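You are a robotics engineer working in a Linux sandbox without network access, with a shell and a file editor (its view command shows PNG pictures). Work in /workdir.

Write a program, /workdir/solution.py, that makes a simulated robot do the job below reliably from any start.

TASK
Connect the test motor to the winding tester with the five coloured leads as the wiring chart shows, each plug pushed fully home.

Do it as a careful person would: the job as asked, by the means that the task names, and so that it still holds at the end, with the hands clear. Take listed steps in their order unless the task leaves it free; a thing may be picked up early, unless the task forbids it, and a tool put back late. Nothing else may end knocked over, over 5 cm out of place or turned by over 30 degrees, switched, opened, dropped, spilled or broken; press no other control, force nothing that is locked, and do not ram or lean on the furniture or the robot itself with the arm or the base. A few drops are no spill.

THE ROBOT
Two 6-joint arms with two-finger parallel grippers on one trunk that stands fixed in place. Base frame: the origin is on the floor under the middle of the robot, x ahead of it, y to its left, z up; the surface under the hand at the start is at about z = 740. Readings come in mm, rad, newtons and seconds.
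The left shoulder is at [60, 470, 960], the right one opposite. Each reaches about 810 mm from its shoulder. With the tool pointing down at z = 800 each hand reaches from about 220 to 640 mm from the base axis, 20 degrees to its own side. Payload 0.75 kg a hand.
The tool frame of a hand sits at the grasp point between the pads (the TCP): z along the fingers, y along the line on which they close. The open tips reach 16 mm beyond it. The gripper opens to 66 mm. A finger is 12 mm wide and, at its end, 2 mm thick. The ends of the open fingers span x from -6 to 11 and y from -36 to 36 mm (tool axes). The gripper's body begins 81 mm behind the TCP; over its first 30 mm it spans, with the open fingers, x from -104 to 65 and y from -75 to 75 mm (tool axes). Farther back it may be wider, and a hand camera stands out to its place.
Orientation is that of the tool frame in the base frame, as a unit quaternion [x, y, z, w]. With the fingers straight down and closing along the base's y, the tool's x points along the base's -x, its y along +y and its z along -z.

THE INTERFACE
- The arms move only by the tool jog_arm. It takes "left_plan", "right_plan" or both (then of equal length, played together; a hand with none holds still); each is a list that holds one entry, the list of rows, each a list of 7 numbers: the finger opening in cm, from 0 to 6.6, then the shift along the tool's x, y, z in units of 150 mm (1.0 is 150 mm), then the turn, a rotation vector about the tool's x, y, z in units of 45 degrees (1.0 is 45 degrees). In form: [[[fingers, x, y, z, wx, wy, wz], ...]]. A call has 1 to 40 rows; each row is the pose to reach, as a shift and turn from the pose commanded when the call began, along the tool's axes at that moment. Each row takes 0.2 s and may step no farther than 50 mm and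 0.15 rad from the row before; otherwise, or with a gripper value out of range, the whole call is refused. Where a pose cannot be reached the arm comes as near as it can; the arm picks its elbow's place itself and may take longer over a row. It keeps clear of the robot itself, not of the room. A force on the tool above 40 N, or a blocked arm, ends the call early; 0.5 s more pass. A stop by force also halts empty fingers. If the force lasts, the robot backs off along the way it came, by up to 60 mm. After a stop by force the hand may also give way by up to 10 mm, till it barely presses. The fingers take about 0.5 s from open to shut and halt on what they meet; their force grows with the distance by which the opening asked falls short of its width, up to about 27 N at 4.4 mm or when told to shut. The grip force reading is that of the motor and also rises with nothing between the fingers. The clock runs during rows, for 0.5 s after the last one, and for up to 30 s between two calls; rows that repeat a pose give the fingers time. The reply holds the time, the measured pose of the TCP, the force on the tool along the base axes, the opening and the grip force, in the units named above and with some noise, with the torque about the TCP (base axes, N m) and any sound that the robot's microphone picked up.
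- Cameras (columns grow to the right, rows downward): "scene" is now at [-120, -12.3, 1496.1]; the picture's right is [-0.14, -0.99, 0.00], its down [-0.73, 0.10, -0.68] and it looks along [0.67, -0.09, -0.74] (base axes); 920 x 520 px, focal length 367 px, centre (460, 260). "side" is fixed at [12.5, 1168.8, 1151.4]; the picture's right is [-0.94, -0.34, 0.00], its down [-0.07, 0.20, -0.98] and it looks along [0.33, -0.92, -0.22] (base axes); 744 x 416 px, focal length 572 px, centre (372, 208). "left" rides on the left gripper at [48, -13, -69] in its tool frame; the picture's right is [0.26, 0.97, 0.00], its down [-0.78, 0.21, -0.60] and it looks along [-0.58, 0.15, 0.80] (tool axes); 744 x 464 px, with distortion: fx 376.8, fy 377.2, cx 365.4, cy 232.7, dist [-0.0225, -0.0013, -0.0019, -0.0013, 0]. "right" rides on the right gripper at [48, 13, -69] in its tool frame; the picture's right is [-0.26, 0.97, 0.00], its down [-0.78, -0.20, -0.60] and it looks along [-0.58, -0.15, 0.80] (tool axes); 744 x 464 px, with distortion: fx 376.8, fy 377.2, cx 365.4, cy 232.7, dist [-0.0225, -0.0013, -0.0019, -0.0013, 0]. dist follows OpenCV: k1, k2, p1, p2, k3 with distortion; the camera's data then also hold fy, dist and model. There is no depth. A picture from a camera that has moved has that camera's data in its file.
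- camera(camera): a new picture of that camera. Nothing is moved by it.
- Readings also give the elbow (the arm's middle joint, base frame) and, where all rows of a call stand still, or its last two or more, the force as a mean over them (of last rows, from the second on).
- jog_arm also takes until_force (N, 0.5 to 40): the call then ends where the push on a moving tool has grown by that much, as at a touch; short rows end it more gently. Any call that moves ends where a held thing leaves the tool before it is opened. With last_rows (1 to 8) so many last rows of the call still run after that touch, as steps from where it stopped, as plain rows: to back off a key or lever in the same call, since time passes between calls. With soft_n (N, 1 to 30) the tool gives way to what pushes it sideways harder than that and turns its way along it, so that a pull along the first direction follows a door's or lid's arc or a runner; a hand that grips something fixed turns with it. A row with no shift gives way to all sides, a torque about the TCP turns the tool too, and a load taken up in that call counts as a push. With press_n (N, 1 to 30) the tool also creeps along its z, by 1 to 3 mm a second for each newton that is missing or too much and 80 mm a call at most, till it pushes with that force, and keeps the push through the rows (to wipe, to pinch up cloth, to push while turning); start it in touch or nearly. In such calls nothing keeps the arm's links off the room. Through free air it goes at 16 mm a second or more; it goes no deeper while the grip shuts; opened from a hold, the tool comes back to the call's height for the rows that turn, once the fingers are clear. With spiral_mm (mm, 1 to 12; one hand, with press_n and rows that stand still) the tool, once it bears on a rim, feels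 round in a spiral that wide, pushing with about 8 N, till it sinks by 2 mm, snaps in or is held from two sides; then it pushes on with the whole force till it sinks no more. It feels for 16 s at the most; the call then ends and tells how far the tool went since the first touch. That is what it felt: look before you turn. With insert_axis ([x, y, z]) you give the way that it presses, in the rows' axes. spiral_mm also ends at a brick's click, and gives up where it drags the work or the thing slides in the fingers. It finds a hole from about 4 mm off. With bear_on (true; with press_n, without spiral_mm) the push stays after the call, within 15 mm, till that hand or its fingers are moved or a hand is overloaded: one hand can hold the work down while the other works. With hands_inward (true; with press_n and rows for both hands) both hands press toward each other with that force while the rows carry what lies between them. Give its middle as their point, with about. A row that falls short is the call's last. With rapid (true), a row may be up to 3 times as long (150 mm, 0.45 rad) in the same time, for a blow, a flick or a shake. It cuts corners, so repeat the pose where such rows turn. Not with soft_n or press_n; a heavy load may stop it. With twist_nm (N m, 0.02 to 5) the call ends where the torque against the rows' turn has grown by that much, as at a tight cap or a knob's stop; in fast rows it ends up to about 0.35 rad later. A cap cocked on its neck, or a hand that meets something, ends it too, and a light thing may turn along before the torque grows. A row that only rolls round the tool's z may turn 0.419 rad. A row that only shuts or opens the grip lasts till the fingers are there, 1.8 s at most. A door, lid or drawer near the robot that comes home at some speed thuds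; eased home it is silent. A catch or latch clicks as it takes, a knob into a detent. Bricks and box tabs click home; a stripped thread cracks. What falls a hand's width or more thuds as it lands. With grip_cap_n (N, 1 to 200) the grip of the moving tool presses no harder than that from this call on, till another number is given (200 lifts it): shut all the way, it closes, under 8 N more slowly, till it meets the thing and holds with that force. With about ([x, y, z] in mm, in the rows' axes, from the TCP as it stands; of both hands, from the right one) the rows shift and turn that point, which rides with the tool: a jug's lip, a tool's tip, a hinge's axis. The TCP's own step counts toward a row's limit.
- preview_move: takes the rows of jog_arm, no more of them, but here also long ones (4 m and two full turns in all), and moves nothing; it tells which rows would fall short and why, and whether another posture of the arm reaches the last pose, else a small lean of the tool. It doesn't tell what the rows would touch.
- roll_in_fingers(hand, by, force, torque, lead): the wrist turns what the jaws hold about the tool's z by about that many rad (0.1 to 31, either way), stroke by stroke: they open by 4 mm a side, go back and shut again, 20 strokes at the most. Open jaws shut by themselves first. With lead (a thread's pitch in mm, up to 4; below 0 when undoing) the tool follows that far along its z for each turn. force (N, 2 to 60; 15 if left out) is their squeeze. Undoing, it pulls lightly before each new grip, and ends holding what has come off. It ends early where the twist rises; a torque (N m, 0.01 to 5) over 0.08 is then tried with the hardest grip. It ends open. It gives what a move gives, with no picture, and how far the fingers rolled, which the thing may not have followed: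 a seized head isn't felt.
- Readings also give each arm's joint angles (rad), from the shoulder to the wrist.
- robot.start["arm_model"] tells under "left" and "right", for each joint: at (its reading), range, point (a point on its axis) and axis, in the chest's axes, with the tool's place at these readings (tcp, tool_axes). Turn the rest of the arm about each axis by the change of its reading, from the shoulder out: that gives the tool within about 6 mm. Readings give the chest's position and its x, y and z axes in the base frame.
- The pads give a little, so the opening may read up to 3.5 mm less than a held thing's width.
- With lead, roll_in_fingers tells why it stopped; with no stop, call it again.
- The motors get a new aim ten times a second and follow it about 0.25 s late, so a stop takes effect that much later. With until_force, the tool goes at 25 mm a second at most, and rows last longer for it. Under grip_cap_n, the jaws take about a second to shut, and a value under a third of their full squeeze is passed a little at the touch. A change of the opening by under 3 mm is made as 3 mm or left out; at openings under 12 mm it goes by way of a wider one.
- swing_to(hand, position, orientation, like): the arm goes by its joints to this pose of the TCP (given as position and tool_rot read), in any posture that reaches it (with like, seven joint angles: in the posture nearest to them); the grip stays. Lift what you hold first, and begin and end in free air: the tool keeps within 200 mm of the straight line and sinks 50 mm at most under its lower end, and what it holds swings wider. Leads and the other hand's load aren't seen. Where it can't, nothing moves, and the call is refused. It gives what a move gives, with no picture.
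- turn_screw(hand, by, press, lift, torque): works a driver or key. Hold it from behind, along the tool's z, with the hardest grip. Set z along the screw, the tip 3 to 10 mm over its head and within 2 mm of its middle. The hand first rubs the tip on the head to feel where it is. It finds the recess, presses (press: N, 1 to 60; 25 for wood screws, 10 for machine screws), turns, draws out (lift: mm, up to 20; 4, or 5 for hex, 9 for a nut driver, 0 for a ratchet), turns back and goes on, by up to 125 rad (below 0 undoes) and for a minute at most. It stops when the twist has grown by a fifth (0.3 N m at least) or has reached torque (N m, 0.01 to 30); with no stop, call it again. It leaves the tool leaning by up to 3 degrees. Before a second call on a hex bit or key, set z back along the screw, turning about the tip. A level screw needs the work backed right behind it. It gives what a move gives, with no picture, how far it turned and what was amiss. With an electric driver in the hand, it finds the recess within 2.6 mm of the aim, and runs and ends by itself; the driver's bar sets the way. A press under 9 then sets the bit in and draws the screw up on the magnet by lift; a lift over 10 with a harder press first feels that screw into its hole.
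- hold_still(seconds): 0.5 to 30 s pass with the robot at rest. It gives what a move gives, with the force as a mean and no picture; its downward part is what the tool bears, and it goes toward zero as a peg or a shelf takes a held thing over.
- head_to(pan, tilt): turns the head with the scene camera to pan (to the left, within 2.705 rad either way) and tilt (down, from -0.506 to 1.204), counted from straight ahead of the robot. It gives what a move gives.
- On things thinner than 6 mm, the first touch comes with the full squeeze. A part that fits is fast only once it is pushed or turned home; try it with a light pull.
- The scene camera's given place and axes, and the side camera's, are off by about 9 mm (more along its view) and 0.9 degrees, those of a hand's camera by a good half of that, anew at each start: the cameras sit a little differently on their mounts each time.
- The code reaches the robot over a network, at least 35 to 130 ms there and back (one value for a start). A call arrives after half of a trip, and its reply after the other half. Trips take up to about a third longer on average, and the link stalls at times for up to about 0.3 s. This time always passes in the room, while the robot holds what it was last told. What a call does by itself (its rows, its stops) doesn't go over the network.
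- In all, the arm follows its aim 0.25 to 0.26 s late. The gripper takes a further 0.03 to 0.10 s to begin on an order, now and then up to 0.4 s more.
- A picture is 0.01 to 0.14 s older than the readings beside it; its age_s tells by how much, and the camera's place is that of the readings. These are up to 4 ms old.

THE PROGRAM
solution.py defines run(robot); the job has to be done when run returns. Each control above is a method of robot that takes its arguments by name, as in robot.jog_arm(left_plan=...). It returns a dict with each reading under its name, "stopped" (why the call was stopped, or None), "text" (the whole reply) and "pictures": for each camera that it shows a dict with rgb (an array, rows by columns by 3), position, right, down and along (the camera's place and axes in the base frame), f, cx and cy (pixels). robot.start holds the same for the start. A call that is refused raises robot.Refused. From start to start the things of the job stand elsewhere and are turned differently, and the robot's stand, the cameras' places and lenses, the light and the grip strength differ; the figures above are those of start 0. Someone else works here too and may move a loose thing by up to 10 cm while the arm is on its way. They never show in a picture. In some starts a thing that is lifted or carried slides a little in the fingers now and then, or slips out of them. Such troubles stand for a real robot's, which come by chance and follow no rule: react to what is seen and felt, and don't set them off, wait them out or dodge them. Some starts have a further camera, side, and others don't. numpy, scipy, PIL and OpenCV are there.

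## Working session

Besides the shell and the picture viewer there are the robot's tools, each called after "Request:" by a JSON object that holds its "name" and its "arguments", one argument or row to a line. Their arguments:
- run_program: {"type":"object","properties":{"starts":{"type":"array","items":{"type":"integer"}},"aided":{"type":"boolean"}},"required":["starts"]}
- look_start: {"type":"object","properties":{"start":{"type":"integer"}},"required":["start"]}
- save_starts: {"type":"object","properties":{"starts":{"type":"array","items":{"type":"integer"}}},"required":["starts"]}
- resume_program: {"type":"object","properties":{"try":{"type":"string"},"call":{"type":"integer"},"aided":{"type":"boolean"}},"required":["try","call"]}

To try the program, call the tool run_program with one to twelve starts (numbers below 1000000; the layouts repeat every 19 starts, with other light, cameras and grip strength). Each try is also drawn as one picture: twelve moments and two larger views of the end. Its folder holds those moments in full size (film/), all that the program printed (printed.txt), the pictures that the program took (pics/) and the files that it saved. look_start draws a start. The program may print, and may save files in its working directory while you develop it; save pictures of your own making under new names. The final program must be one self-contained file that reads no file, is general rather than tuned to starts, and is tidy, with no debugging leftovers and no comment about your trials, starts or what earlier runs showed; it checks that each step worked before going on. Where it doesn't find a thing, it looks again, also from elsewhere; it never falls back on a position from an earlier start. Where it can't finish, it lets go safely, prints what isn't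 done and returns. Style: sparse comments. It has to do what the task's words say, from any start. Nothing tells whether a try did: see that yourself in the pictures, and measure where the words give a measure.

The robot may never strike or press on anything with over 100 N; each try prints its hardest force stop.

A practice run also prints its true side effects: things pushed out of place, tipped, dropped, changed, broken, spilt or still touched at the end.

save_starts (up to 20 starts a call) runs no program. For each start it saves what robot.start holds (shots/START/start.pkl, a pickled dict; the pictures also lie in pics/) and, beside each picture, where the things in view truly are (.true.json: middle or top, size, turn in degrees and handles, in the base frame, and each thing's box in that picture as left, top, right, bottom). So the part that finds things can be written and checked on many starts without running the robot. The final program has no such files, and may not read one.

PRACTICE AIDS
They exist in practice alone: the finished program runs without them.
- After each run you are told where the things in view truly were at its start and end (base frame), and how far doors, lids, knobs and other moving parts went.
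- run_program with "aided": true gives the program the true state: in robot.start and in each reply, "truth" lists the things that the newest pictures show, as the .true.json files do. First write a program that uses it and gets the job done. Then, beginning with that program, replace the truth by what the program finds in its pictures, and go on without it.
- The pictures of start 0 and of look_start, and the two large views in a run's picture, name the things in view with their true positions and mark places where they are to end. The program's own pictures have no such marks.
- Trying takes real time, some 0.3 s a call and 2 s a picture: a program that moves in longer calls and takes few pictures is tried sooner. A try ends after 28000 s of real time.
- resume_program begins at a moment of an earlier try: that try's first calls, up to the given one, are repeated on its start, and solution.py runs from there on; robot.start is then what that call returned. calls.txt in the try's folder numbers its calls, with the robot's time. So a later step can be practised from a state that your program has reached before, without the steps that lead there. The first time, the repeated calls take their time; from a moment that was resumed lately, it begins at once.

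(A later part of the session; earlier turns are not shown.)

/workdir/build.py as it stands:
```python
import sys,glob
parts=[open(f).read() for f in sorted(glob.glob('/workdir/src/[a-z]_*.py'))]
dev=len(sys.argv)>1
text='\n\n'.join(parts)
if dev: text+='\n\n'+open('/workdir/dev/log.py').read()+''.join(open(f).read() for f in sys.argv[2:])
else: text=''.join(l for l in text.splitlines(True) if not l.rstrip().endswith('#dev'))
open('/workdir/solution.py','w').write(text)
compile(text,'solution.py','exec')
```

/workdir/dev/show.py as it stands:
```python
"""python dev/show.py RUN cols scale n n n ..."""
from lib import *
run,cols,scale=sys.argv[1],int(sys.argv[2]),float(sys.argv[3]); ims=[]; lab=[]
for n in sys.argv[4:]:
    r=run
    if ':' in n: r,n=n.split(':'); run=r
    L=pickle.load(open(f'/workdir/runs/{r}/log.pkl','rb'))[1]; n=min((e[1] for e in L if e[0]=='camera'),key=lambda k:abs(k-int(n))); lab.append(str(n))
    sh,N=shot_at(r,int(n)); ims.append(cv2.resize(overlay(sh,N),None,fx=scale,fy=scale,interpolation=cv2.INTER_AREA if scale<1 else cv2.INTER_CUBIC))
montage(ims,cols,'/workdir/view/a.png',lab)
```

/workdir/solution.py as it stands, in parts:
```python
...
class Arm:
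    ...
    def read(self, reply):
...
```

Request:
{"name": "run_program", "arguments": {
  "starts": [158,159,160,161,162,164,165,166,167,169,170,187]
}}

```text
start 158: the program ran to its end; ended at 779 s after 683 calls; force stops 0; side effects: none; picture: runs/043_start158/film.png
truly, at the start (base frame, mm): red test lead middle [393.0, 68.0, 743.0]; red plug middle [411.0, 388.0, 747.0], turned -5.0 degrees; red plug middle [379.0, -252.0, 747.0], turned -3.0 degrees; yellow test lead middle [287.0, -50.0, 743.0]; yellow plug middle [225.0, 260.0, 747.0], turned 24.0 degrees; yellow plug middle [292.0, -370.0, 747.0], turned -3.0 degrees; blue test lead middle [419.0, -40.0, 743.0]; blue plug middle [481.0, 272.0, 748.0], turned -21.0 degrees; blue plug middle [416.0, -360.0, 747.0], turned 1.0 degrees; black test lead middle [478.0, -39.0, 743.0]; black plug middle [458.0, 281.0, 747.0], turned 4.0 degrees; black plug middle [497.0, -359.0, 747.0], turned 3.0 degrees; green test lead middle [320.0, 41.0, 743.0]; green plug middle [306.0, 359.0, 747.0], turned 2.0 degrees; green plug middle [332.0, -277.0, 747.0], turned 3.0 degrees; winding tester middle [623.0, 130.0, 802.0], turned -95.0 degrees
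truly, at the end (base frame, mm): red test lead middle [388.0, 46.0, 756.0]; red plug middle [531.0, 219.0, 782.0], turned -95.0 degrees; red plug middle [534.0, -130.0, 782.0], turned 96.0 degrees; yellow test lead middle [373.0, 33.0, 756.0]; yellow plug middle [528.0, 179.0, 782.0], turned -95.0 degrees; yellow plug middle [530.0, -90.0, 782.0], turned 96.0 degrees; blue test lead middle [391.0, -51.0, 755.0]; blue plug middle [524.0, 139.0, 782.0], turned -95.0 degrees; blue plug middle [542.0, -210.0, 782.0], turned 96.0 degrees; black test lead middle [395.0, -66.0, 754.0]; black plug middle [520.0, 99.0, 782.0], turned -95.0 degrees; black plug middle [546.0, -250.0, 782.0], turned 96.0 degrees; green test lead middle [367.0, -42.0, 757.0]; green plug middle [516.0, 60.0, 782.0], turned -95.0 degrees; green plug middle [538.0, -170.0, 782.0], turned 96.0 degrees; thumb nut middle [355.0, 500.0, 747.0], turned -90.0 degrees
All ten plugs are home.

start 159: the program ran to its end; ended at 732 s after 682 calls; force stops 0; side effects: none; picture: runs/043_start159/film.png
truly, at the start (base frame, mm): red test lead middle [362.0, 48.0, 743.0]; red plug middle [412.0, 364.0, 747.0], turned -9.0 degrees; red plug middle [311.0, -269.0, 747.0], turned -9.0 degrees; yellow test lead middle [279.0, -112.0, 743.0]; yellow plug middle [270.0, 202.0, 747.0], turned 6.0 degrees; yellow plug middle [284.0, -428.0, 747.0], turned -12.0 degrees; blue test lead middle [419.0, -49.0, 743.0]; blue plug middle [430.0, 271.0, 747.0], turned -2.0 degrees; blue plug middle [408.0, -370.0, 747.0], turned -2.0 degrees; black test lead middle [468.0, 7.0, 743.0]; black plug middle [475.0, 328.0, 747.0], turned -1.0 degrees; black plug middle [462.0, -313.0, 747.0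], turned -1.0 degrees; green test lead middle [291.0, -9.0, 744.0]; green plug middle [294.0, 307.0, 747.0], turned -1.0 degrees; green plug middle [259.0, -320.0, 747.0], turned -9.0 degrees; winding tester middle [619.0, 129.0, 802.0], turned -87.0 degrees
truly, at the end (base frame, mm): red test lead middle [365.0, 21.0, 756.0]; red plug middle [515.0, 204.0, 782.0], turned -87.0 degrees; red plug middle [508.0, -153.0, 782.0], turned 85.0 degrees; yellow test lead middle [359.0, 11.0, 759.0]; yellow plug middle [517.0, 165.0, 782.0], turned -87.0 degrees; yellow plug middle [511.0, -114.0, 782.0], turned 85.0 degrees; blue test lead middle [371.0, -74.0, 757.0]; blue plug middle [519.0, 125.0, 782.0], turned -87.0 degrees; blue plug middle [500.0, -233.0, 782.0], turned 85.0 degrees; black test lead middle [373.0, -60.0, 757.0]; black plug middle [521.0, 85.0, 782.0], turned -87.0 degrees; black plug middle [497.0, -273.0, 782.0], turned 90.0 degrees; green test lead middle [359.0, -31.0, 758.0]; green plug middle [523.0, 45.0, 782.0], turned -87.0 degrees; green plug middle [504.0, -193.0, 782.0], turned 85.0 degrees; thumb nut middle [355.0, 450.0, 747.0], turned -90.0 degrees
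L2: the yellow plug is not held well enough
All ten plugs are home.

start 160: the program ran to its end; ended at 857 s after 813 calls; force stops 0; side effects: none; picture: runs/043_start160/film.png
truly, at the start (base frame, mm): red test lead middle [449.0, 174.0, 743.0]; red plug middle [502.0, 489.0, 747.0], turned -11.0 degrees; red plug middle [389.0, -139.0, 747.0], turned -14.0 degrees; yellow test lead middle [296.0, 60.0, 743.0]; yellow plug middle [372.0, 363.0, 747.0], turned -32.0 degrees; yellow plug middle [289.0, -259.0, 747.0], turned -2.0 degrees; blue test lead middle [484.0, 67.0, 743.0]; blue plug middle [446.0, 385.0, 747.0], turned 7.0 degrees; blue plug middle [521.0, -251.0, 747.0], turned 7.0 degrees; black test lead middle [425.0, 92.0, 743.0]; black plug middle [406.0, 411.0, 747.0], turned 9.0 degrees; black plug middle [459.0, -224.0, 747.0], turned 3.0 degrees; green test lead middle [302.0, 196.0, 743.0]; green plug middle [289.0, 513.0, 747.0], turned -2.0 degrees; green plug middle [323.0, -122.0, 747.0], turned 5.0 degrees; test motor middle [600.0, -27.0, 810.0], turned -88.0 degrees
truly, at the end (base frame, mm): red test lead middle [368.0, 181.0, 758.0]; red plug middle [513.0, 342.0, 782.0], turned -97.0 degrees; red plug middle [494.0, 9.0, 782.0], turned 92.0 degrees; yellow test lead middle [344.0, 159.0, 757.0]; yellow plug middle [509.0, 303.0, 782.0], turned -96.0 degrees; yellow plug middle [493.0, 49.0, 782.0], turned 92.0 degrees; blue test lead middle [357.0, 75.0, 756.0]; blue plug middle [504.0, 263.0, 782.0], turned -96.0 degrees; blue plug middle [497.0, -70.0, 782.0], turned 92.0 degrees; black test lead middle [358.0, 73.0, 755.0]; black plug middle [500.0, 223.0, 782.0], turned -96.0 degrees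; black plug middle [498.0, -110.0, 782.0], turned 92.0 degrees; green test lead middle [349.0, 127.0, 758.0]; green plug middle [496.0, 183.0, 782.0], turned -96.0 degrees; green plug middle [495.0, -30.0, 782.0], turned 92.0 degrees; varnish pot middle [390.0, -575.0, 767.0], turned -90.0 degrees
W: the blue plug is not held well enough
E: the green plug is not held well enough
All ten plugs are home.

start 161: the program ran to its end; ended at 694 s after 650 calls; force stops 0; side effects: none; picture: runs/043_start161/film.png
truly, at the start (base frame, mm): red test lead middle [380.0, 67.0, 743.0]; red plug middle [377.0, 387.0, 747.0], turned 0.0 degrees; red plug middle [401.0, -253.0, 749.0], turned 9.0 degrees; yellow test lead middle [279.0, -29.0, 743.0]; yellow plug middle [297.0, 291.0, 747.0], turned -3.0 degrees; yellow plug middle [261.0, -349.0, 747.0], turned -3.0 degrees; blue test lead middle [413.0, -66.0, 743.0]; blue plug middle [411.0, 254.0, 747.0], turned 0.0 degrees; blue plug middle [415.0, -387.0, 747.0], turned 0.0 degrees; black test lead middle [481.0, -48.0, 743.0]; black plug middle [473.0, 272.0, 747.0], turned 1.0 degrees; black plug middle [489.0, -369.0, 747.0], turned 1.0 degrees; green test lead middle [362.0, -62.0, 743.0]; green plug middle [355.0, 258.0, 747.0], turned 1.0 degrees; green plug middle [370.0, -383.0, 747.0], turned 2.0 degrees; winding tester middle [621.0, 149.0, 802.0], turned -96.0 degrees
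truly, at the end (base frame, mm): red test lead middle [387.0, 56.0, 755.0]; red plug middle [531.0, 240.0, 782.0], turned -96.0 degrees; red plug middle [524.0, -85.0, 782.0], turned 93.0 degrees; yellow test lead middle [365.0, 77.0, 758.0]; yellow plug middle [527.0, 200.0, 782.0], turned -96.0 degrees; yellow plug middle [522.0, -45.0, 782.0], turned 93.0 degrees; blue test lead middle [377.0, 14.0, 756.0]; blue plug middle [522.0, 160.0, 782.0], turned -97.0 degrees; blue plug middle [528.0, -165.0, 782.0], turned 93.0 degrees; black test lead middle [388.0, -54.0, 754.0]; black plug middle [518.0, 121.0, 782.0], turned -96.0 degrees; black plug middle [530.0, -205.0, 782.0], turned 93.0 degrees; green test lead middle [361.0, 3.0, 756.0]; green plug middle [514.0, 81.0, 782.0], turned 84.0 degrees; green plug middle [526.0, -125.0, 782.0], turned 93.0 degrees; thumb nut middle [355.0, 500.0, 747.0], turned -90.0 degrees
L2: the yellow plug is not held well enough
All ten plugs are home.

start 162: the program ran to its end; ended at 804 s after 697 calls; force stops 0; side effects: none; picture: runs/043_start162/film.png
truly, at the start (base frame, mm): red test lead middle [468.0, 85.0, 743.0]; red plug middle [508.0, 401.0, 747.0], turned -10.0 degrees; red plug middle [457.0, -235.0, 747.0], turned -1.0 degrees; yellow test lead middle [292.0, -60.0, 744.0]; yellow plug middle [372.0, 246.0, 748.0], turned -25.0 degrees; yellow plug middle [283.0, -379.0, 747.0], turned 1.0 degrees; blue test lead middle [352.0, 62.0, 743.0]; blue plug middle [342.0, 382.0, 747.0], turned 2.0 degrees; blue plug middle [362.0, -258.0, 747.0], turned 2.0 degrees; black test lead middle [498.0, -42.0, 744.0]; black plug middle [467.0, 276.0, 747.0], turned 2.0 degrees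; black plug middle [535.0, -360.0, 747.0], turned 6.0 degrees; green test lead middle [284.0, 66.0, 743.0]; green plug middle [264.0, 381.0, 747.0], turned 2.0 degrees; green plug middle [306.0, -251.0, 747.0], turned 5.0 degrees; winding tester middle [629.0, 126.0, 802.0], turned -96.0 degrees
truly, at the end (base frame, mm): red test lead middle [409.0, 50.0, 756.0]; red plug middle [540.0, 217.0, 782.0], turned -97.0 degrees; red plug middle [543.0, -145.0, 782.0], turned 87.0 degrees; yellow test lead middle [394.0, 1.0, 757.0]; yellow plug middle [535.0, 177.0, 782.0], turned -96.0 degrees; yellow plug middle [545.0, -105.0, 782.0], turned 87.0 degrees; blue test lead middle [389.0, -32.0, 756.0]; blue plug middle [531.0, 137.0, 782.0], turned -96.0 degrees; blue plug middle [538.0, -224.0, 782.0], turned 87.0 degrees; black test lead middle [404.0, -61.0, 757.0]; black plug middle [526.0, 97.0, 782.0], turned -97.0 degrees; black plug middle [535.0, -265.0, 782.0], turned 86.0 degrees; green test lead middle [373.0, -38.0, 757.0]; green plug middle [521.0, 58.0, 782.0], turned -97.0 degrees; green plug middle [541.0, -185.0, 782.0], turned 87.0 degrees; thumb nut middle [355.0, 500.0, 747.0], turned -90.0 degrees
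All ten plugs are home.

start 164: the program ran to its end; ended at 763 s after 709 calls; force stops 0; side effects: none; picture: runs/043_start164/film.png
truly, at the start (base frame, mm): red test lead middle [398.0, -108.0, 743.0]; red plug middle [367.0, 210.0, 747.0], turned 18.0 degrees; red plug middle [399.0, -429.0, 747.0], turned 1.0 degrees; yellow test lead middle [355.0, 20.0, 743.0]; yellow plug middle [415.0, 334.0, 747.0], turned -10.0 degrees; yellow plug middle [303.0, -296.0, 747.0], turned -9.0 degrees; blue test lead middle [374.0, 34.0, 744.0]; blue plug middle [309.0, 346.0, 747.0], turned 10.0 degrees; blue plug middle [430.0, -281.0, 747.0], turned 12.0 degrees; black test lead middle [486.0, -2.0, 743.0]; black plug middle [503.0, 318.0, 747.0], turned -3.0 degrees; black plug middle [469.0, -322.0, 747.0], turned -3.0 degrees; green test lead middle [342.0, 11.0, 744.0]; green plug middle [373.0, 322.0, 747.0], turned -17.0 degrees; green plug middle [361.0, -306.0, 747.0], turned -1.0 degrees; test motor middle [620.0, -177.0, 810.0], turned -96.0 degrees
truly, at the end (base frame, mm): red test lead middle [375.0, -30.0, 759.0]; red plug middle [501.0, 162.0, 782.0], turned 172.0 degrees; red plug middle [520.0, -127.0, 782.0], turned 84.0 degrees; yellow test lead middle [353.0, 10.0, 759.0]; yellow plug middle [508.0, 123.0, 782.0], turned -80.0 degrees; yellow plug middle [524.0, -87.0, 782.0], turned 84.0 degrees; blue test lead middle [367.0, -27.0, 758.0]; blue plug middle [515.0, 84.0, 782.0], turned -80.0 degrees; blue plug middle [512.0, -207.0, 782.0], turned 85.0 degrees; black test lead middle [376.0, -58.0, 759.0]; black plug middle [522.0, 45.0, 782.0], turned -80.0 degrees; black plug middle [507.0, -246.0, 782.0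], turned -96.0 degrees; green test lead middle [367.0, -32.0, 760.0]; green plug middle [529.0, 5.0, 782.0], turned -80.0 degrees; green plug middle [516.0, -167.0, 782.0], turned 84.0 degrees; thumb nut middle [355.0, 450.0, 747.0], turned -90.0 degrees
T: the black plug is not held well enough
PTC: the black plug is not held well enough
All ten plugs are home.

start 165: the program ran to its end; ended at 750 s after 710 calls; force stops 0; side effects: none; picture: runs/043_start165/film.png
truly, at the start (base frame, mm): red test lead middle [381.0, 83.0, 744.0]; red plug middle [373.0, 403.0, 747.0], turned 0.0 degrees; red plug middle [391.0, -237.0, 747.0], turned 2.0 degrees; yellow test lead middle [269.0, 78.0, 743.0]; yellow plug middle [272.0, 399.0, 747.0], turned -1.0 degrees; yellow plug middle [266.0, -242.0, 747.0], turned -1.0 degrees; blue test lead middle [369.0, 202.0, 743.0]; blue plug middle [421.0, 518.0, 747.0], turned -11.0 degrees; blue plug middle [311.0, -112.0, 747.0], turned -11.0 degrees; black test lead middle [485.0, 112.0, 743.0]; black plug middle [477.0, 433.0, 747.0], turned 1.0 degrees; black plug middle [493.0, -208.0, 747.0], turned 1.0 degrees; green test lead middle [347.0, 167.0, 743.0]; green plug middle [326.0, 483.0, 747.0], turned 5.0 degrees; green plug middle [364.0, -149.0, 747.0], turned 0.0 degrees; winding tester middle [642.0, 235.0, 802.0], turned -85.0 degrees
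truly, at the end (base frame, mm): red test lead middle [391.0, 113.0, 756.0]; red plug middle [535.0, 305.0, 782.0], turned -85.0 degrees; red plug middle [534.0, -13.0, 782.0], turned 85.0 degrees; yellow test lead middle [378.0, 123.0, 758.0]; yellow plug middle [539.0, 266.0, 782.0], turned -85.0 degrees; yellow plug middle [538.0, 27.0, 782.0], turned 85.0 degrees; blue test lead middle [388.0, 94.0, 757.0]; blue plug middle [543.0, 226.0, 782.0], turned -85.0 degrees; blue plug middle [527.0, -92.0, 782.0], turned 84.0 degrees; black test lead middle [387.0, 59.0, 757.0]; black plug middle [546.0, 186.0, 782.0], turned -85.0 degrees; black plug middle [523.0, -132.0, 782.0], turned 85.0 degrees; green test lead middle [386.0, 94.0, 757.0]; green plug middle [550.0, 146.0, 782.0], turned -85.0 degrees; green plug middle [531.0, -53.0, 782.0], turned 85.0 degrees; varnish pot middle [390.0, -575.0, 767.0], turned -90.0 degrees
PE: the green plug is not held well enough
All ten plugs are home.

start 166: the program ran to its end; ended at 776 s after 696 calls; force stops 0; side effects: none; picture: runs/043_start166/film.png
truly, at the start (base frame, mm): red test lead middle [399.0, 58.0, 743.0]; red plug middle [348.0, 374.0, 747.0], turned 9.0 degrees; red plug middle [454.0, -257.0, 747.0], turned 3.0 degrees; yellow test lead middle [288.0, 29.0, 743.0]; yellow plug middle [282.0, 344.0, 747.0], turned 0.0 degrees; yellow plug middle [312.0, -286.0, 747.0], turned 6.0 degrees; blue test lead middle [432.0, -99.0, 744.0]; blue plug middle [427.0, 218.0, 747.0], turned 1.0 degrees; blue plug middle [436.0, -416.0, 747.0], turned 1.0 degrees; black test lead middle [494.0, -75.0, 743.0]; black plug middle [517.0, 244.0, 747.0], turned -4.0 degrees;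 black plug middle [472.0, -395.0, 747.0], turned -4.0 degrees; green test lead middle [296.0, -38.0, 745.0]; green plug middle [335.0, 277.0, 747.0], turned -3.0 degrees; green plug middle [266.0, -355.0, 747.0], turned -4.0 degrees; test motor middle [625.0, -250.0, 810.0], turned -99.0 degrees
truly, at the end (base frame, mm): red test lead middle [394.0, 0.0, 756.0]; red plug middle [551.0, 150.0, 782.0], turned -99.0 degrees; red plug middle [528.0, -195.0, 782.0], turned 81.0 degrees; yellow test lead middle [382.0, -2.0, 757.0]; yellow plug middle [545.0, 111.0, 782.0], turned -99.0 degrees; yellow plug middle [534.0, -155.0, 782.0], turned 81.0 degrees; blue test lead middle [387.0, -104.0, 755.0]; blue plug middle [539.0, 71.0, 782.0], turned -99.0 degrees; blue plug middle [516.0, -274.0, 782.0], turned 81.0 degrees; black test lead middle [389.0, -115.0, 755.0]; black plug middle [533.0, 32.0, 782.0], turned -99.0 degrees; black plug middle [510.0, -313.0, 782.0], turned 81.0 degrees; green test lead middle [365.0, -89.0, 758.0]; green plug middle [527.0, -8.0, 782.0], turned -99.0 degrees; green plug middle [522.0, -235.0, 782.0], turned 82.0 degrees; thumb nut middle [355.0, 450.0, 747.0], turned -90.0 degrees
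PTC: the black plug is not held well enough
All ten plugs are home.

start 167: the program ran to its end; ended at 680 s after 639 calls; force stops 0; side effects: none; picture: runs/043_start167/film.png
truly, at the start (base frame, mm): red test lead middle [377.0, 11.0, 743.0]; red plug middle [372.0, 331.0, 747.0], turned 1.0 degrees; red plug middle [382.0, -309.0, 747.0], turned 1.0 degrees; yellow test lead middle [274.0, 71.0, 743.0]; yellow plug middle [257.0, 390.0, 747.0], turned 3.0 degrees; yellow plug middle [291.0, -250.0, 747.0], turned 3.0 degrees; blue test lead middle [388.0, 102.0, 744.0]; blue plug middle [421.0, 418.0, 747.0], turned -5.0 degrees; blue plug middle [364.0, -213.0, 747.0], turned 8.0 degrees; black test lead middle [505.0, 48.0, 743.0]; black plug middle [523.0, 368.0, 747.0], turned -3.0 degrees; black plug middle [486.0, -272.0, 747.0], turned -3.0 degrees; green test lead middle [310.0, -34.0, 743.0]; green plug middle [312.0, 286.0, 747.0], turned 0.0 degrees; green plug middle [307.0, -355.0, 747.0], turned 0.0 degrees; test motor middle [608.0, -149.0, 810.0], turned -87.0 degrees
truly, at the end (base frame, mm): red test lead middle [376.0, 53.0, 756.0]; red plug middle [539.0, 239.0, 782.0], turned -90.0 degrees; red plug middle [501.0, -114.0, 782.0], turned 93.0 degrees; yellow test lead middle [363.0, 57.0, 757.0]; yellow plug middle [541.0, 199.0, 782.0], turned -88.0 degrees; yellow plug middle [499.0, -75.0, 782.0], turned 93.0 degrees; blue test lead middle [380.0, -5.0, 757.0]; blue plug middle [542.0, 159.0, 782.0], turned -88.0 degrees; blue plug middle [505.0, -194.0, 782.0], turned 93.0 degrees; black test lead middle [386.0, -37.0, 756.0]; black plug middle [543.0, 119.0, 782.0], turned -88.0 degrees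; black plug middle [507.0, -234.0, 782.0], turned 94.0 degrees; green test lead middle [364.0, -18.0, 757.0]; green plug middle [544.0, 79.0, 782.0], turned -88.0 degrees; green plug middle [503.0, -154.0, 782.0], turned 93.0 degrees; thumb nut middle [355.0, 500.0, 747.0], turned -90.0 degrees
All ten plugs are home.

start 169: the program ran to its end; ended at 792 s after 724 calls; force stops 0; side effects: none; picture: runs/043_start169/film.png
truly, at the start (base frame, mm): red test lead middle [327.0, 69.0, 743.0]; red plug middle [294.0, 386.0, 747.0], turned 6.0 degrees; red plug middle [366.0, -247.0, 747.0], turned 8.0 degrees; yellow test lead middle [268.0, -22.0, 743.0]; yellow plug middle [277.0, 299.0, 747.0], turned -2.0 degrees; yellow plug middle [260.0, -342.0, 747.0], turned -2.0 degrees; blue test lead middle [432.0, 51.0, 743.0]; blue plug middle [447.0, 369.0, 747.0], turned -16.0 degrees; blue plug middle [439.0, -270.0, 747.0], turned -1.0 degrees; black test lead middle [478.0, -67.0, 743.0]; black plug middle [458.0, 241.0, 747.0], turned 19.0 degrees; black plug middle [460.0, -381.0, 747.0], turned 1.0 degrees; green test lead middle [323.0, 15.0, 744.0]; green plug middle [353.0, 332.0, 747.0], turned 1.0 degrees; green plug middle [310.0, -304.0, 747.0], turned -5.0 degrees; winding tester middle [610.0, 159.0, 802.0], turned -84.0 degrees
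truly, at the end (base frame, mm): red test lead middle [352.0, 36.0, 757.0]; red plug middle [502.0, 228.0, 782.0], turned -84.0 degrees; red plug middle [494.0, -134.0, 782.0], turned 91.0 degrees; yellow test lead middle [341.0, 31.0, 760.0]; yellow plug middle [506.0, 188.0, 782.0], turned -106.0 degrees; yellow plug middle [494.0, -94.0, 782.0], turned 91.0 degrees; blue test lead middle [362.0, -30.0, 758.0]; blue plug middle [511.0, 149.0, 782.0], turned -84.0 degrees; blue plug middle [496.0, -214.0, 782.0], turned -89.0 degrees; black test lead middle [373.0, -89.0, 755.0]; black plug middle [515.0, 109.0, 782.0], turned -84.0 degrees; black plug middle [496.0, -254.0, 782.0], turned 91.0 degrees; green test lead middle [359.0, -8.0, 761.0]; green plug middle [519.0, 69.0, 782.0], turned -84.0 degrees; green plug middle [495.0, -174.0, 782.0], turned 91.0 degrees; thumb nut middle [355.0, 500.0, 747.0], turned -90.0 degrees
L3: the blue plug is not held well enough
L3: the arm was stopped
L2: the yellow plug is not in the fingers
All ten plugs are home.

start 170: the program ran to its end; ended at 983 s after 886 calls; force stops 0; side effects: none; picture: runs/043_start170/film.png
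truly, at the start (base frame, mm): red test lead middle [377.0, -20.0, 743.0]; red plug middle [370.0, 300.0, 747.0], turned 1.0 degrees; red plug middle [385.0, -341.0, 747.0], turned 2.0 degrees; yellow test lead middle [274.0, 90.0, 743.0]; yellow plug middle [291.0, 410.0, 747.0], turned -3.0 degrees; yellow plug middle [256.0, -230.0, 747.0], turned -3.0 degrees; blue test lead middle [480.0, 112.0, 743.0]; blue plug middle [521.0, 430.0, 747.0], turned -7.0 degrees; blue plug middle [408.0, -199.0, 747.0], turned -24.0 degrees; black test lead middle [446.0, 0.0, 743.0]; black plug middle [455.0, 320.0, 747.0], turned -2.0 degrees; black plug middle [437.0, -320.0, 747.0], turned -4.0 degrees; green test lead middle [347.0, 164.0, 743.0]; green plug middle [367.0, 484.0, 747.0], turned -4.0 degrees; green plug middle [327.0, -156.0, 747.0], turned -4.0 degrees; winding tester middle [603.0, 175.0, 802.0], turned -95.0 degrees
truly, at the end (base frame, mm): red test lead middle [369.0, 88.0, 758.0]; red plug middle [511.0, 264.0, 782.0], turned 87.0 degrees; red plug middle [505.0, -55.0, 782.0], turned 84.0 degrees; yellow test lead middle [347.0, 107.0, 757.0]; yellow plug middle [508.0, 224.0, 782.0], turned -95.0 degrees; yellow plug middle [509.0, -15.0, 782.0], turned 84.0 degrees; blue test lead middle [366.0, 43.0, 759.0]; blue plug middle [504.0, 184.0, 782.0], turned -95.0 degrees; blue plug middle [497.0, -135.0, 782.0], turned -96.0 degrees; black test lead middle [373.0, 30.0, 756.0]; black plug middle [501.0, 145.0, 782.0], turned -95.0 degrees; black plug middle [493.0, -175.0, 782.0], turned 84.0 degrees; green test lead middle [339.0, 42.0, 758.0]; green plug middle [496.0, 105.0, 782.0], turned -95.0 degrees; green plug middle [501.0, -95.0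, 782.0], turned 85.0 degrees; thumb nut middle [355.0, 550.0, 747.0], turned -90.0 degrees
L3: the arm was stopped
E: the green plug is not held well enough
W: the blue plug is not held well enough
All ten plugs are home.

start 187: the program ran to its end; ended at 797 s after 735 calls; force stops 0; side effects: none; picture: runs/043_start187/film.png
truly, at the start (base frame, mm): red test lead middle [459.0, -30.0, 743.0]; red plug middle [471.0, 291.0, 747.0], turned -1.0 degrees; red plug middle [456.0, -351.0, 747.0], turned 2.0 degrees; yellow test lead middle [279.0, -81.0, 743.0]; yellow plug middle [278.0, 240.0, 747.0], turned 0.0 degrees; yellow plug middle [279.0, -401.0, 747.0], turned 0.0 degrees; blue test lead middle [484.0, -113.0, 743.0]; blue plug middle [446.0, 206.0, 747.0], turned 6.0 degrees; blue plug middle [525.0, -430.0, 747.0], turned 7.0 degrees; black test lead middle [491.0, -123.0, 745.0]; black plug middle [490.0, 181.0, 747.0], turned 22.0 degrees; black plug middle [480.0, -431.0, 747.0], turned 13.0 degrees; green test lead middle [340.0, -105.0, 743.0]; green plug middle [321.0, 215.0, 747.0], turned 4.0 degrees; green plug middle [360.0, -425.0, 747.0], turned 4.0 degrees; winding tester middle [621.0, 10.0, 802.0], turned -84.0 degrees
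truly, at the end (base frame, mm): red test lead middle [385.0, -29.0, 755.0]; red plug middle [514.0, 80.0, 782.0], turned -85.0 degrees; red plug middle [529.0, -214.0, 782.0], turned 90.0 degrees; yellow test lead middle [364.0, -98.0, 757.0]; yellow plug middle [518.0, 40.0, 782.0], turned -84.0 degrees; yellow plug middle [530.0, -174.0, 782.0], turned 90.0 degrees; blue test lead middle [380.0, -134.0, 755.0]; blue plug middle [522.0, 1.0, 782.0], turned -85.0 degrees; blue plug middle [529.0, -294.0, 782.0], turned 90.0 degrees; black test lead middle [388.0, -143.0, 754.0]; black plug middle [526.0, -39.0, 782.0], turned -85.0 degrees; black plug middle [529.0, -334.0, 782.0], turned 89.0 degrees; green test lead middle [374.0, -128.0, 758.0]; green plug middle [529.0, -79.0, 782.0], turned -85.0 degrees; green plug middle [529.0, -254.0, 782.0], turned 89.0 degrees; thumb nut middle [355.0, 400.0, 747.0], turned -90.0 degrees
L1: the red plug is not held well enough
All ten plugs are home.
```

```bash
cd /workdir; cp -r src dev/src_043; grep -c "survey" runs/043*/notes.txt | tr '\n' ' '; echo; grep -c " tow " runs/043*/notes.txt | grep -v ":0"; grep " sight " runs/043*/notes.txt | awk '{s=$NF; split(s,a,"/"); if (s=="None"|| a[1]<0.4) print}' | cut -c1-130; grep -h '!!' runs/043*/notes.txt | awk '{$1="";print}' | cut -c1-90| sort | uniq -c; grep " check " runs/043*/notes.txt | awk '{print $7}' | sort -n | awk '{a[NR]=$1} END{print a[1],a[int(NR*0.1)],a[int(NR/2)],a[int(NR*0.9)],a[int(NR*0.98)],a[NR]}'
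```

```text
runs/043_start158/notes.txt:30 runs/043_start159/notes.txt:20 runs/043_start160/notes.txt:20 runs/043_start161/notes.txt:20 runs/043_start162/notes.txt:26 runs/043_start164/notes.txt:20 runs/043_start165/notes.txt:20 runs/043_start166/notes.txt:22 runs/043_start167/notes.txt:20 runs/043_start169/notes.txt:22 runs/043_start170/notes.txt:20 runs/043_start187/notes.txt:20 
runs/043_start162/notes.txt:102 l sight green score 0.99 plug [280. 402. 745.] 90 0.37/54
runs/043_start162/notes.txt:323 l sight black score 0.67 plug [400. 176. 742.] -84 0.26/31
runs/043_start162/notes.txt:337 l sight black score 0.56 plug [392. 283. 745.] 108 0.32/46
runs/043_start162/notes.txt:515 l sight black score 0.71 plug [385. 285. 745.] 102 0.39/56
runs/043_start164/notes.txt:126 r sight black score 0.70 plug [ 448. -289.  743.] -99 0.31/45
runs/043_start166/notes.txt:91 r sight black score 0.81 plug [ 438. -387.  745.] -96 0.37/54
runs/043_start166/notes.txt:486 r sight black score 0.00 plug [ 445. -352.  757.] -70 0.05/5
runs/043_start166/notes.txt:516 r sight black score 0.76 plug [ 432. -401.  736.] -100 0.35/51
      1  !! None stopped in row 1 (left hand): the held thing left the tool; the commanded pose is
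      1  !! None stopped in row 4 (left hand): the held thing left the tool; the commanded pose is
    120  !! snap None
-0.82 -0.45 -0.05 0.31 0.42 1.71
```

```bash
cd /workdir; sed -n '/^3[12][0-9] /p;/^33[0-9] /p' runs/043_start162/notes.txt | cut -c1-130; sed -n '/^4[789][0-9] /p;/^5[01][0-9] /p' runs/043_start166/notes.txt | cut -c1-130; cd dev; python show.py 043_start162 3 0.8 102 323 337; cp ../view/a.png /tmp/a1.png; python show.py 043_start166 3 0.8 91 486 516; python -c "
import cv2,numpy as np
cv2.imwrite('/workdir/view/a.png',np.vstack([cv2.imread('/tmp/a1.png'),cv2.imread('/workdir/view/a.png')]))"
```

```text
310 l press force 5.00 lag 18.90 F [-9.  4.  6.]
311 l feel red 0.78/87 [-0.3  0.   0.5] [-1. -2.  0.] gap 14.6
311 l aim 0.91/126 [13.6  0.  -0.4] L1
312    !! snap None
312 l press force 7.00 lag 21.21 F [-7.  1.  2.]
313 l feel red 0.62/70 [ 1.  -0.   0.7] [-1. -2. -0.] gap 14.6
313 l aim 0.89/120 [19.1 -0.  -0.3] L1
318 l view 0.83/268 panel [543. 128. 783.] -7
318 l check red 0.59/86 out -0.62 tint 1.00
319 l job black T set()
321 l sight black score 0.60 plug [473. 292. 745.] 91 0.58/68
323 l sight black score 0.67 plug [400. 176. 742.] -84 0.26/31
325 l survey black score 0.61 plug [395. 294. 745.] 102
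327 l survey black score 0.62 plug [395. 290. 745.] 102
329 l survey black score 0.55 plug [392. 290. 745.] 102
331 l survey black score 0.65 plug [392. 283. 745.] 108
333 l survey black score 0.43 plug [399. 148. 745.] 120
335 l survey black score 0.59 plug [396. 291. 745.] 108
337 l sight black score 0.56 plug [392. 283. 745.] 108 0.32/46
337 l size {'blue': 2, 'yellow': np.float64(1.5)}
338 l job yellow L2 set()
471 r down [-0.2 -1.3  4.8] F [-2.  0.  1.]
472 r down [-0.4  0.3  1.7] F [-3. -0.  1.]
473 r down [-0.7  1.2  1.5] F [-1.  1.  6.]
474 r down [-0.7  1.2  1.5] F [-2. -0.  8.]
477 r feel black 0.72/58 [-1.8  0.3  8.4] [-13. -43.  -6.] gap 13.9
479 r down [ 1.3  1.6 10.3] F [-4. -4.  8.]
480 r down [2.5 3.4 7. ] F [ 0. -4. 11.]
486 r sight black score 0.00 plug [ 445. -352.  757.] -70 0.05/5
490 r survey black score 0.68 plug [ 432. -372.  745.] -90
492 r survey black score 0.74 plug [ 412. -375.  745.] -96
494 r sight black score 0.79 plug [ 412. -375.  745.] -96 0.53/78
494 r ground [22.  19.5] False False
497 r sight black score 0.84 plug [ 425. -390.  743.] -98 0.45/55
499 r sight black score 0.90 plug [ 428. -398.  744.] -100 0.62/91
501 r down [-0.1 -0.5  4.3] F [-2. -1.  2.]
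502 r down [ 0.8 -0.6  0.4] F [-1. -1.  2.]
505 r feel black 0.83/83 [ 1.5  0.1 -5.3] [-8.  3. -1.] gap 14.2
505 r trouble the black plug is not held well enough
507 r down [ 1.2 -0.2  4.8] F [-2. -1.  1.]
508 r down [-0.1  0.8  2. ] F [-2. -2.  0.]
509 r down [-0.7  0.6 -0.2] F [-3. -1.  3.]
514 r job black PTC set()
516 r sight black score 0.76 plug [ 432. -401.  736.] -100 0.35/51
516 r size {None: 2}
517 r job black PTC set()
519 r sight black score 0.80 plug [ 432. -391.  746.] -93 0.54/79
519 r ground [22.  19.5] False False
```

View /workdir/view/a.png

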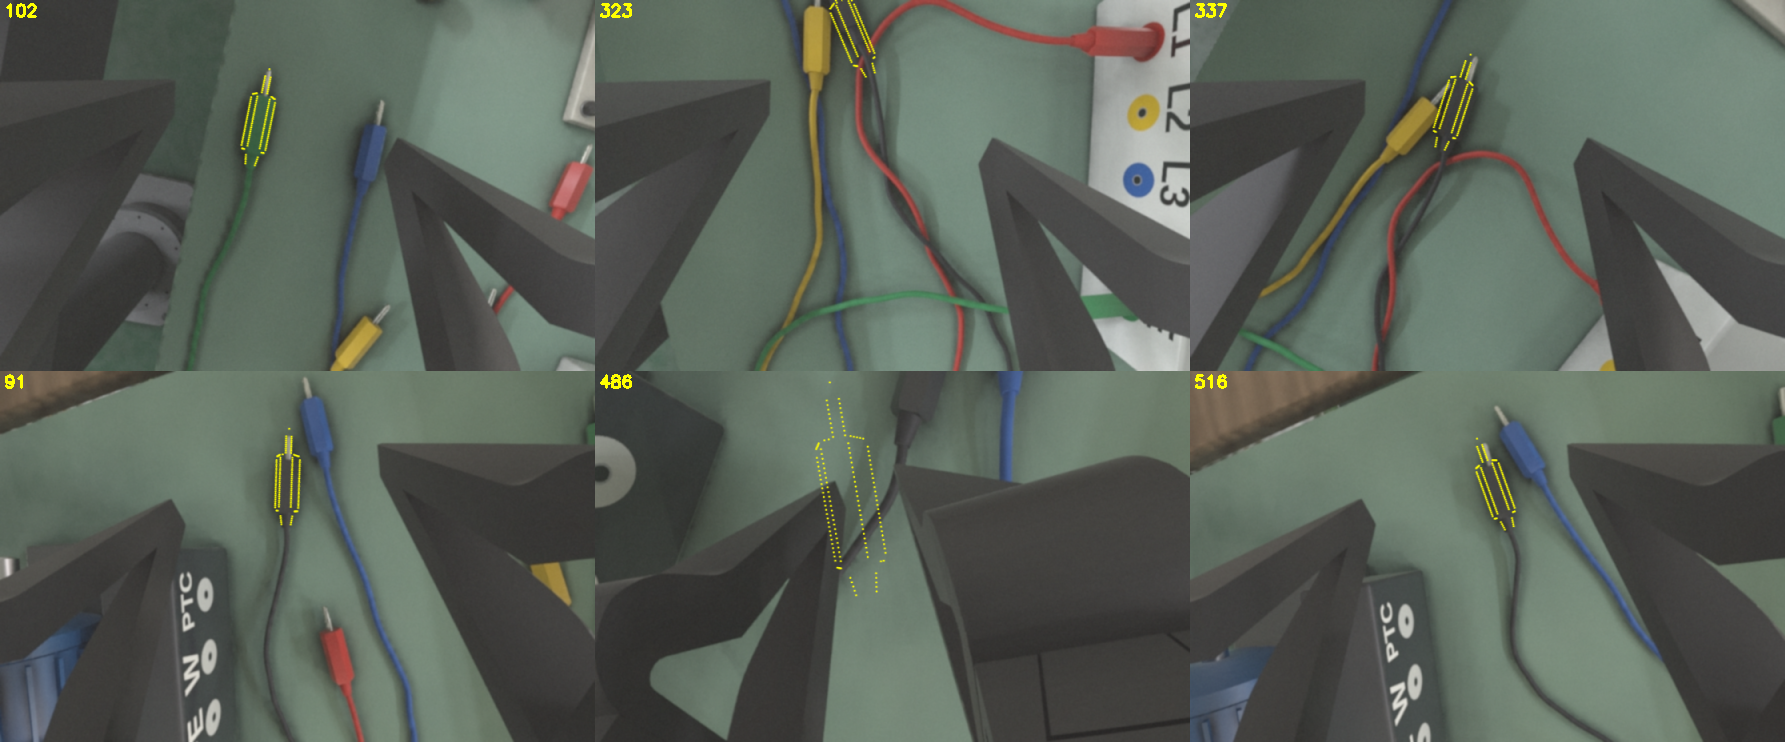

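```bash
cd /workdir; python build.py; cp solution.py dev/final_044.py; wc -l solution.py; awk 'length>140' solution.py; grep -n "#" solution.py; grep -n "note(\|Tap\|pick(\|open(\|truth\|pickle" solution.py; sed -n 1,30p solution.py; python - <<'E'
import ast,re
s=open('/workdir/solution.py').read(); t=ast.parse(s)
names=[n.name for n in ast.walk(t) if isinstance(n,(ast.FunctionDef,ast.ClassDef))]
names+=[x.id for n in t.body if isinstance(n,ast.Assign) for tt in n.targets for x in ast.walk(tt) if isinstance(x,ast.Name)]
names+=[a.asname or a.name for n in t.body if isinstance(n,(ast.Import,ast.ImportFrom)) for a in n.names]
print([n for n in set(names) if len(re.findall(r'\b'+n+r'\b',s))<2])
attrs=set(re.findall(r'self\.(\w+)',s)); print([a for a in attrs if len(re.findall(r'\b'+a+r'\b',s))<2])
E
```

```text
1586 solution.py
147:# Per joint: lag from friction and from weight (rad), and stiffness (N mm/rad).
360:# One finger in tool axes, y counted from half the opening: the edges of its end, and hulls of its blade and shoulder.
413:# A plug's frame lies in the front face of its six-sided body, x along the pin.
417:# Each colour against the bench's green: log red/green and log blue/green.
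560:# A panel's frame lies in its middle socket, x into the box and z up. Sockets are named from left to right.
834:        nearest = 258 if colour == "black" else 195  # the gap in front of the bench looks black, too
1398:# The wiring chart: each lead's socket on the tester and on the motor.
"""Wires the test motor to the winding tester: the left hand serves the tester, the right hand the motor."""
from collections import Counter
from itertools import combinations, islice, permutations

import cv2
import numpy as np
from scipy.spatial.transform import Rotation


def unit(v):
    v = np.asarray(v, float)
    return v / np.maximum(np.linalg.norm(v, axis=-1, keepdims=True), 1e-9)


def frame(position=(0, 0, 0), axes=None):
    T = np.eye(4)
    T[:3, 3] = position
    if axes is not None:
        T[:3, :3] = axes
    return T


def turn(vector):
    return frame(axes=Rotation.from_rotvec(vector).as_matrix())


def yawed(position, yaw):
    return frame(position) @ turn([0, 0, yaw])


['run']
[]
```

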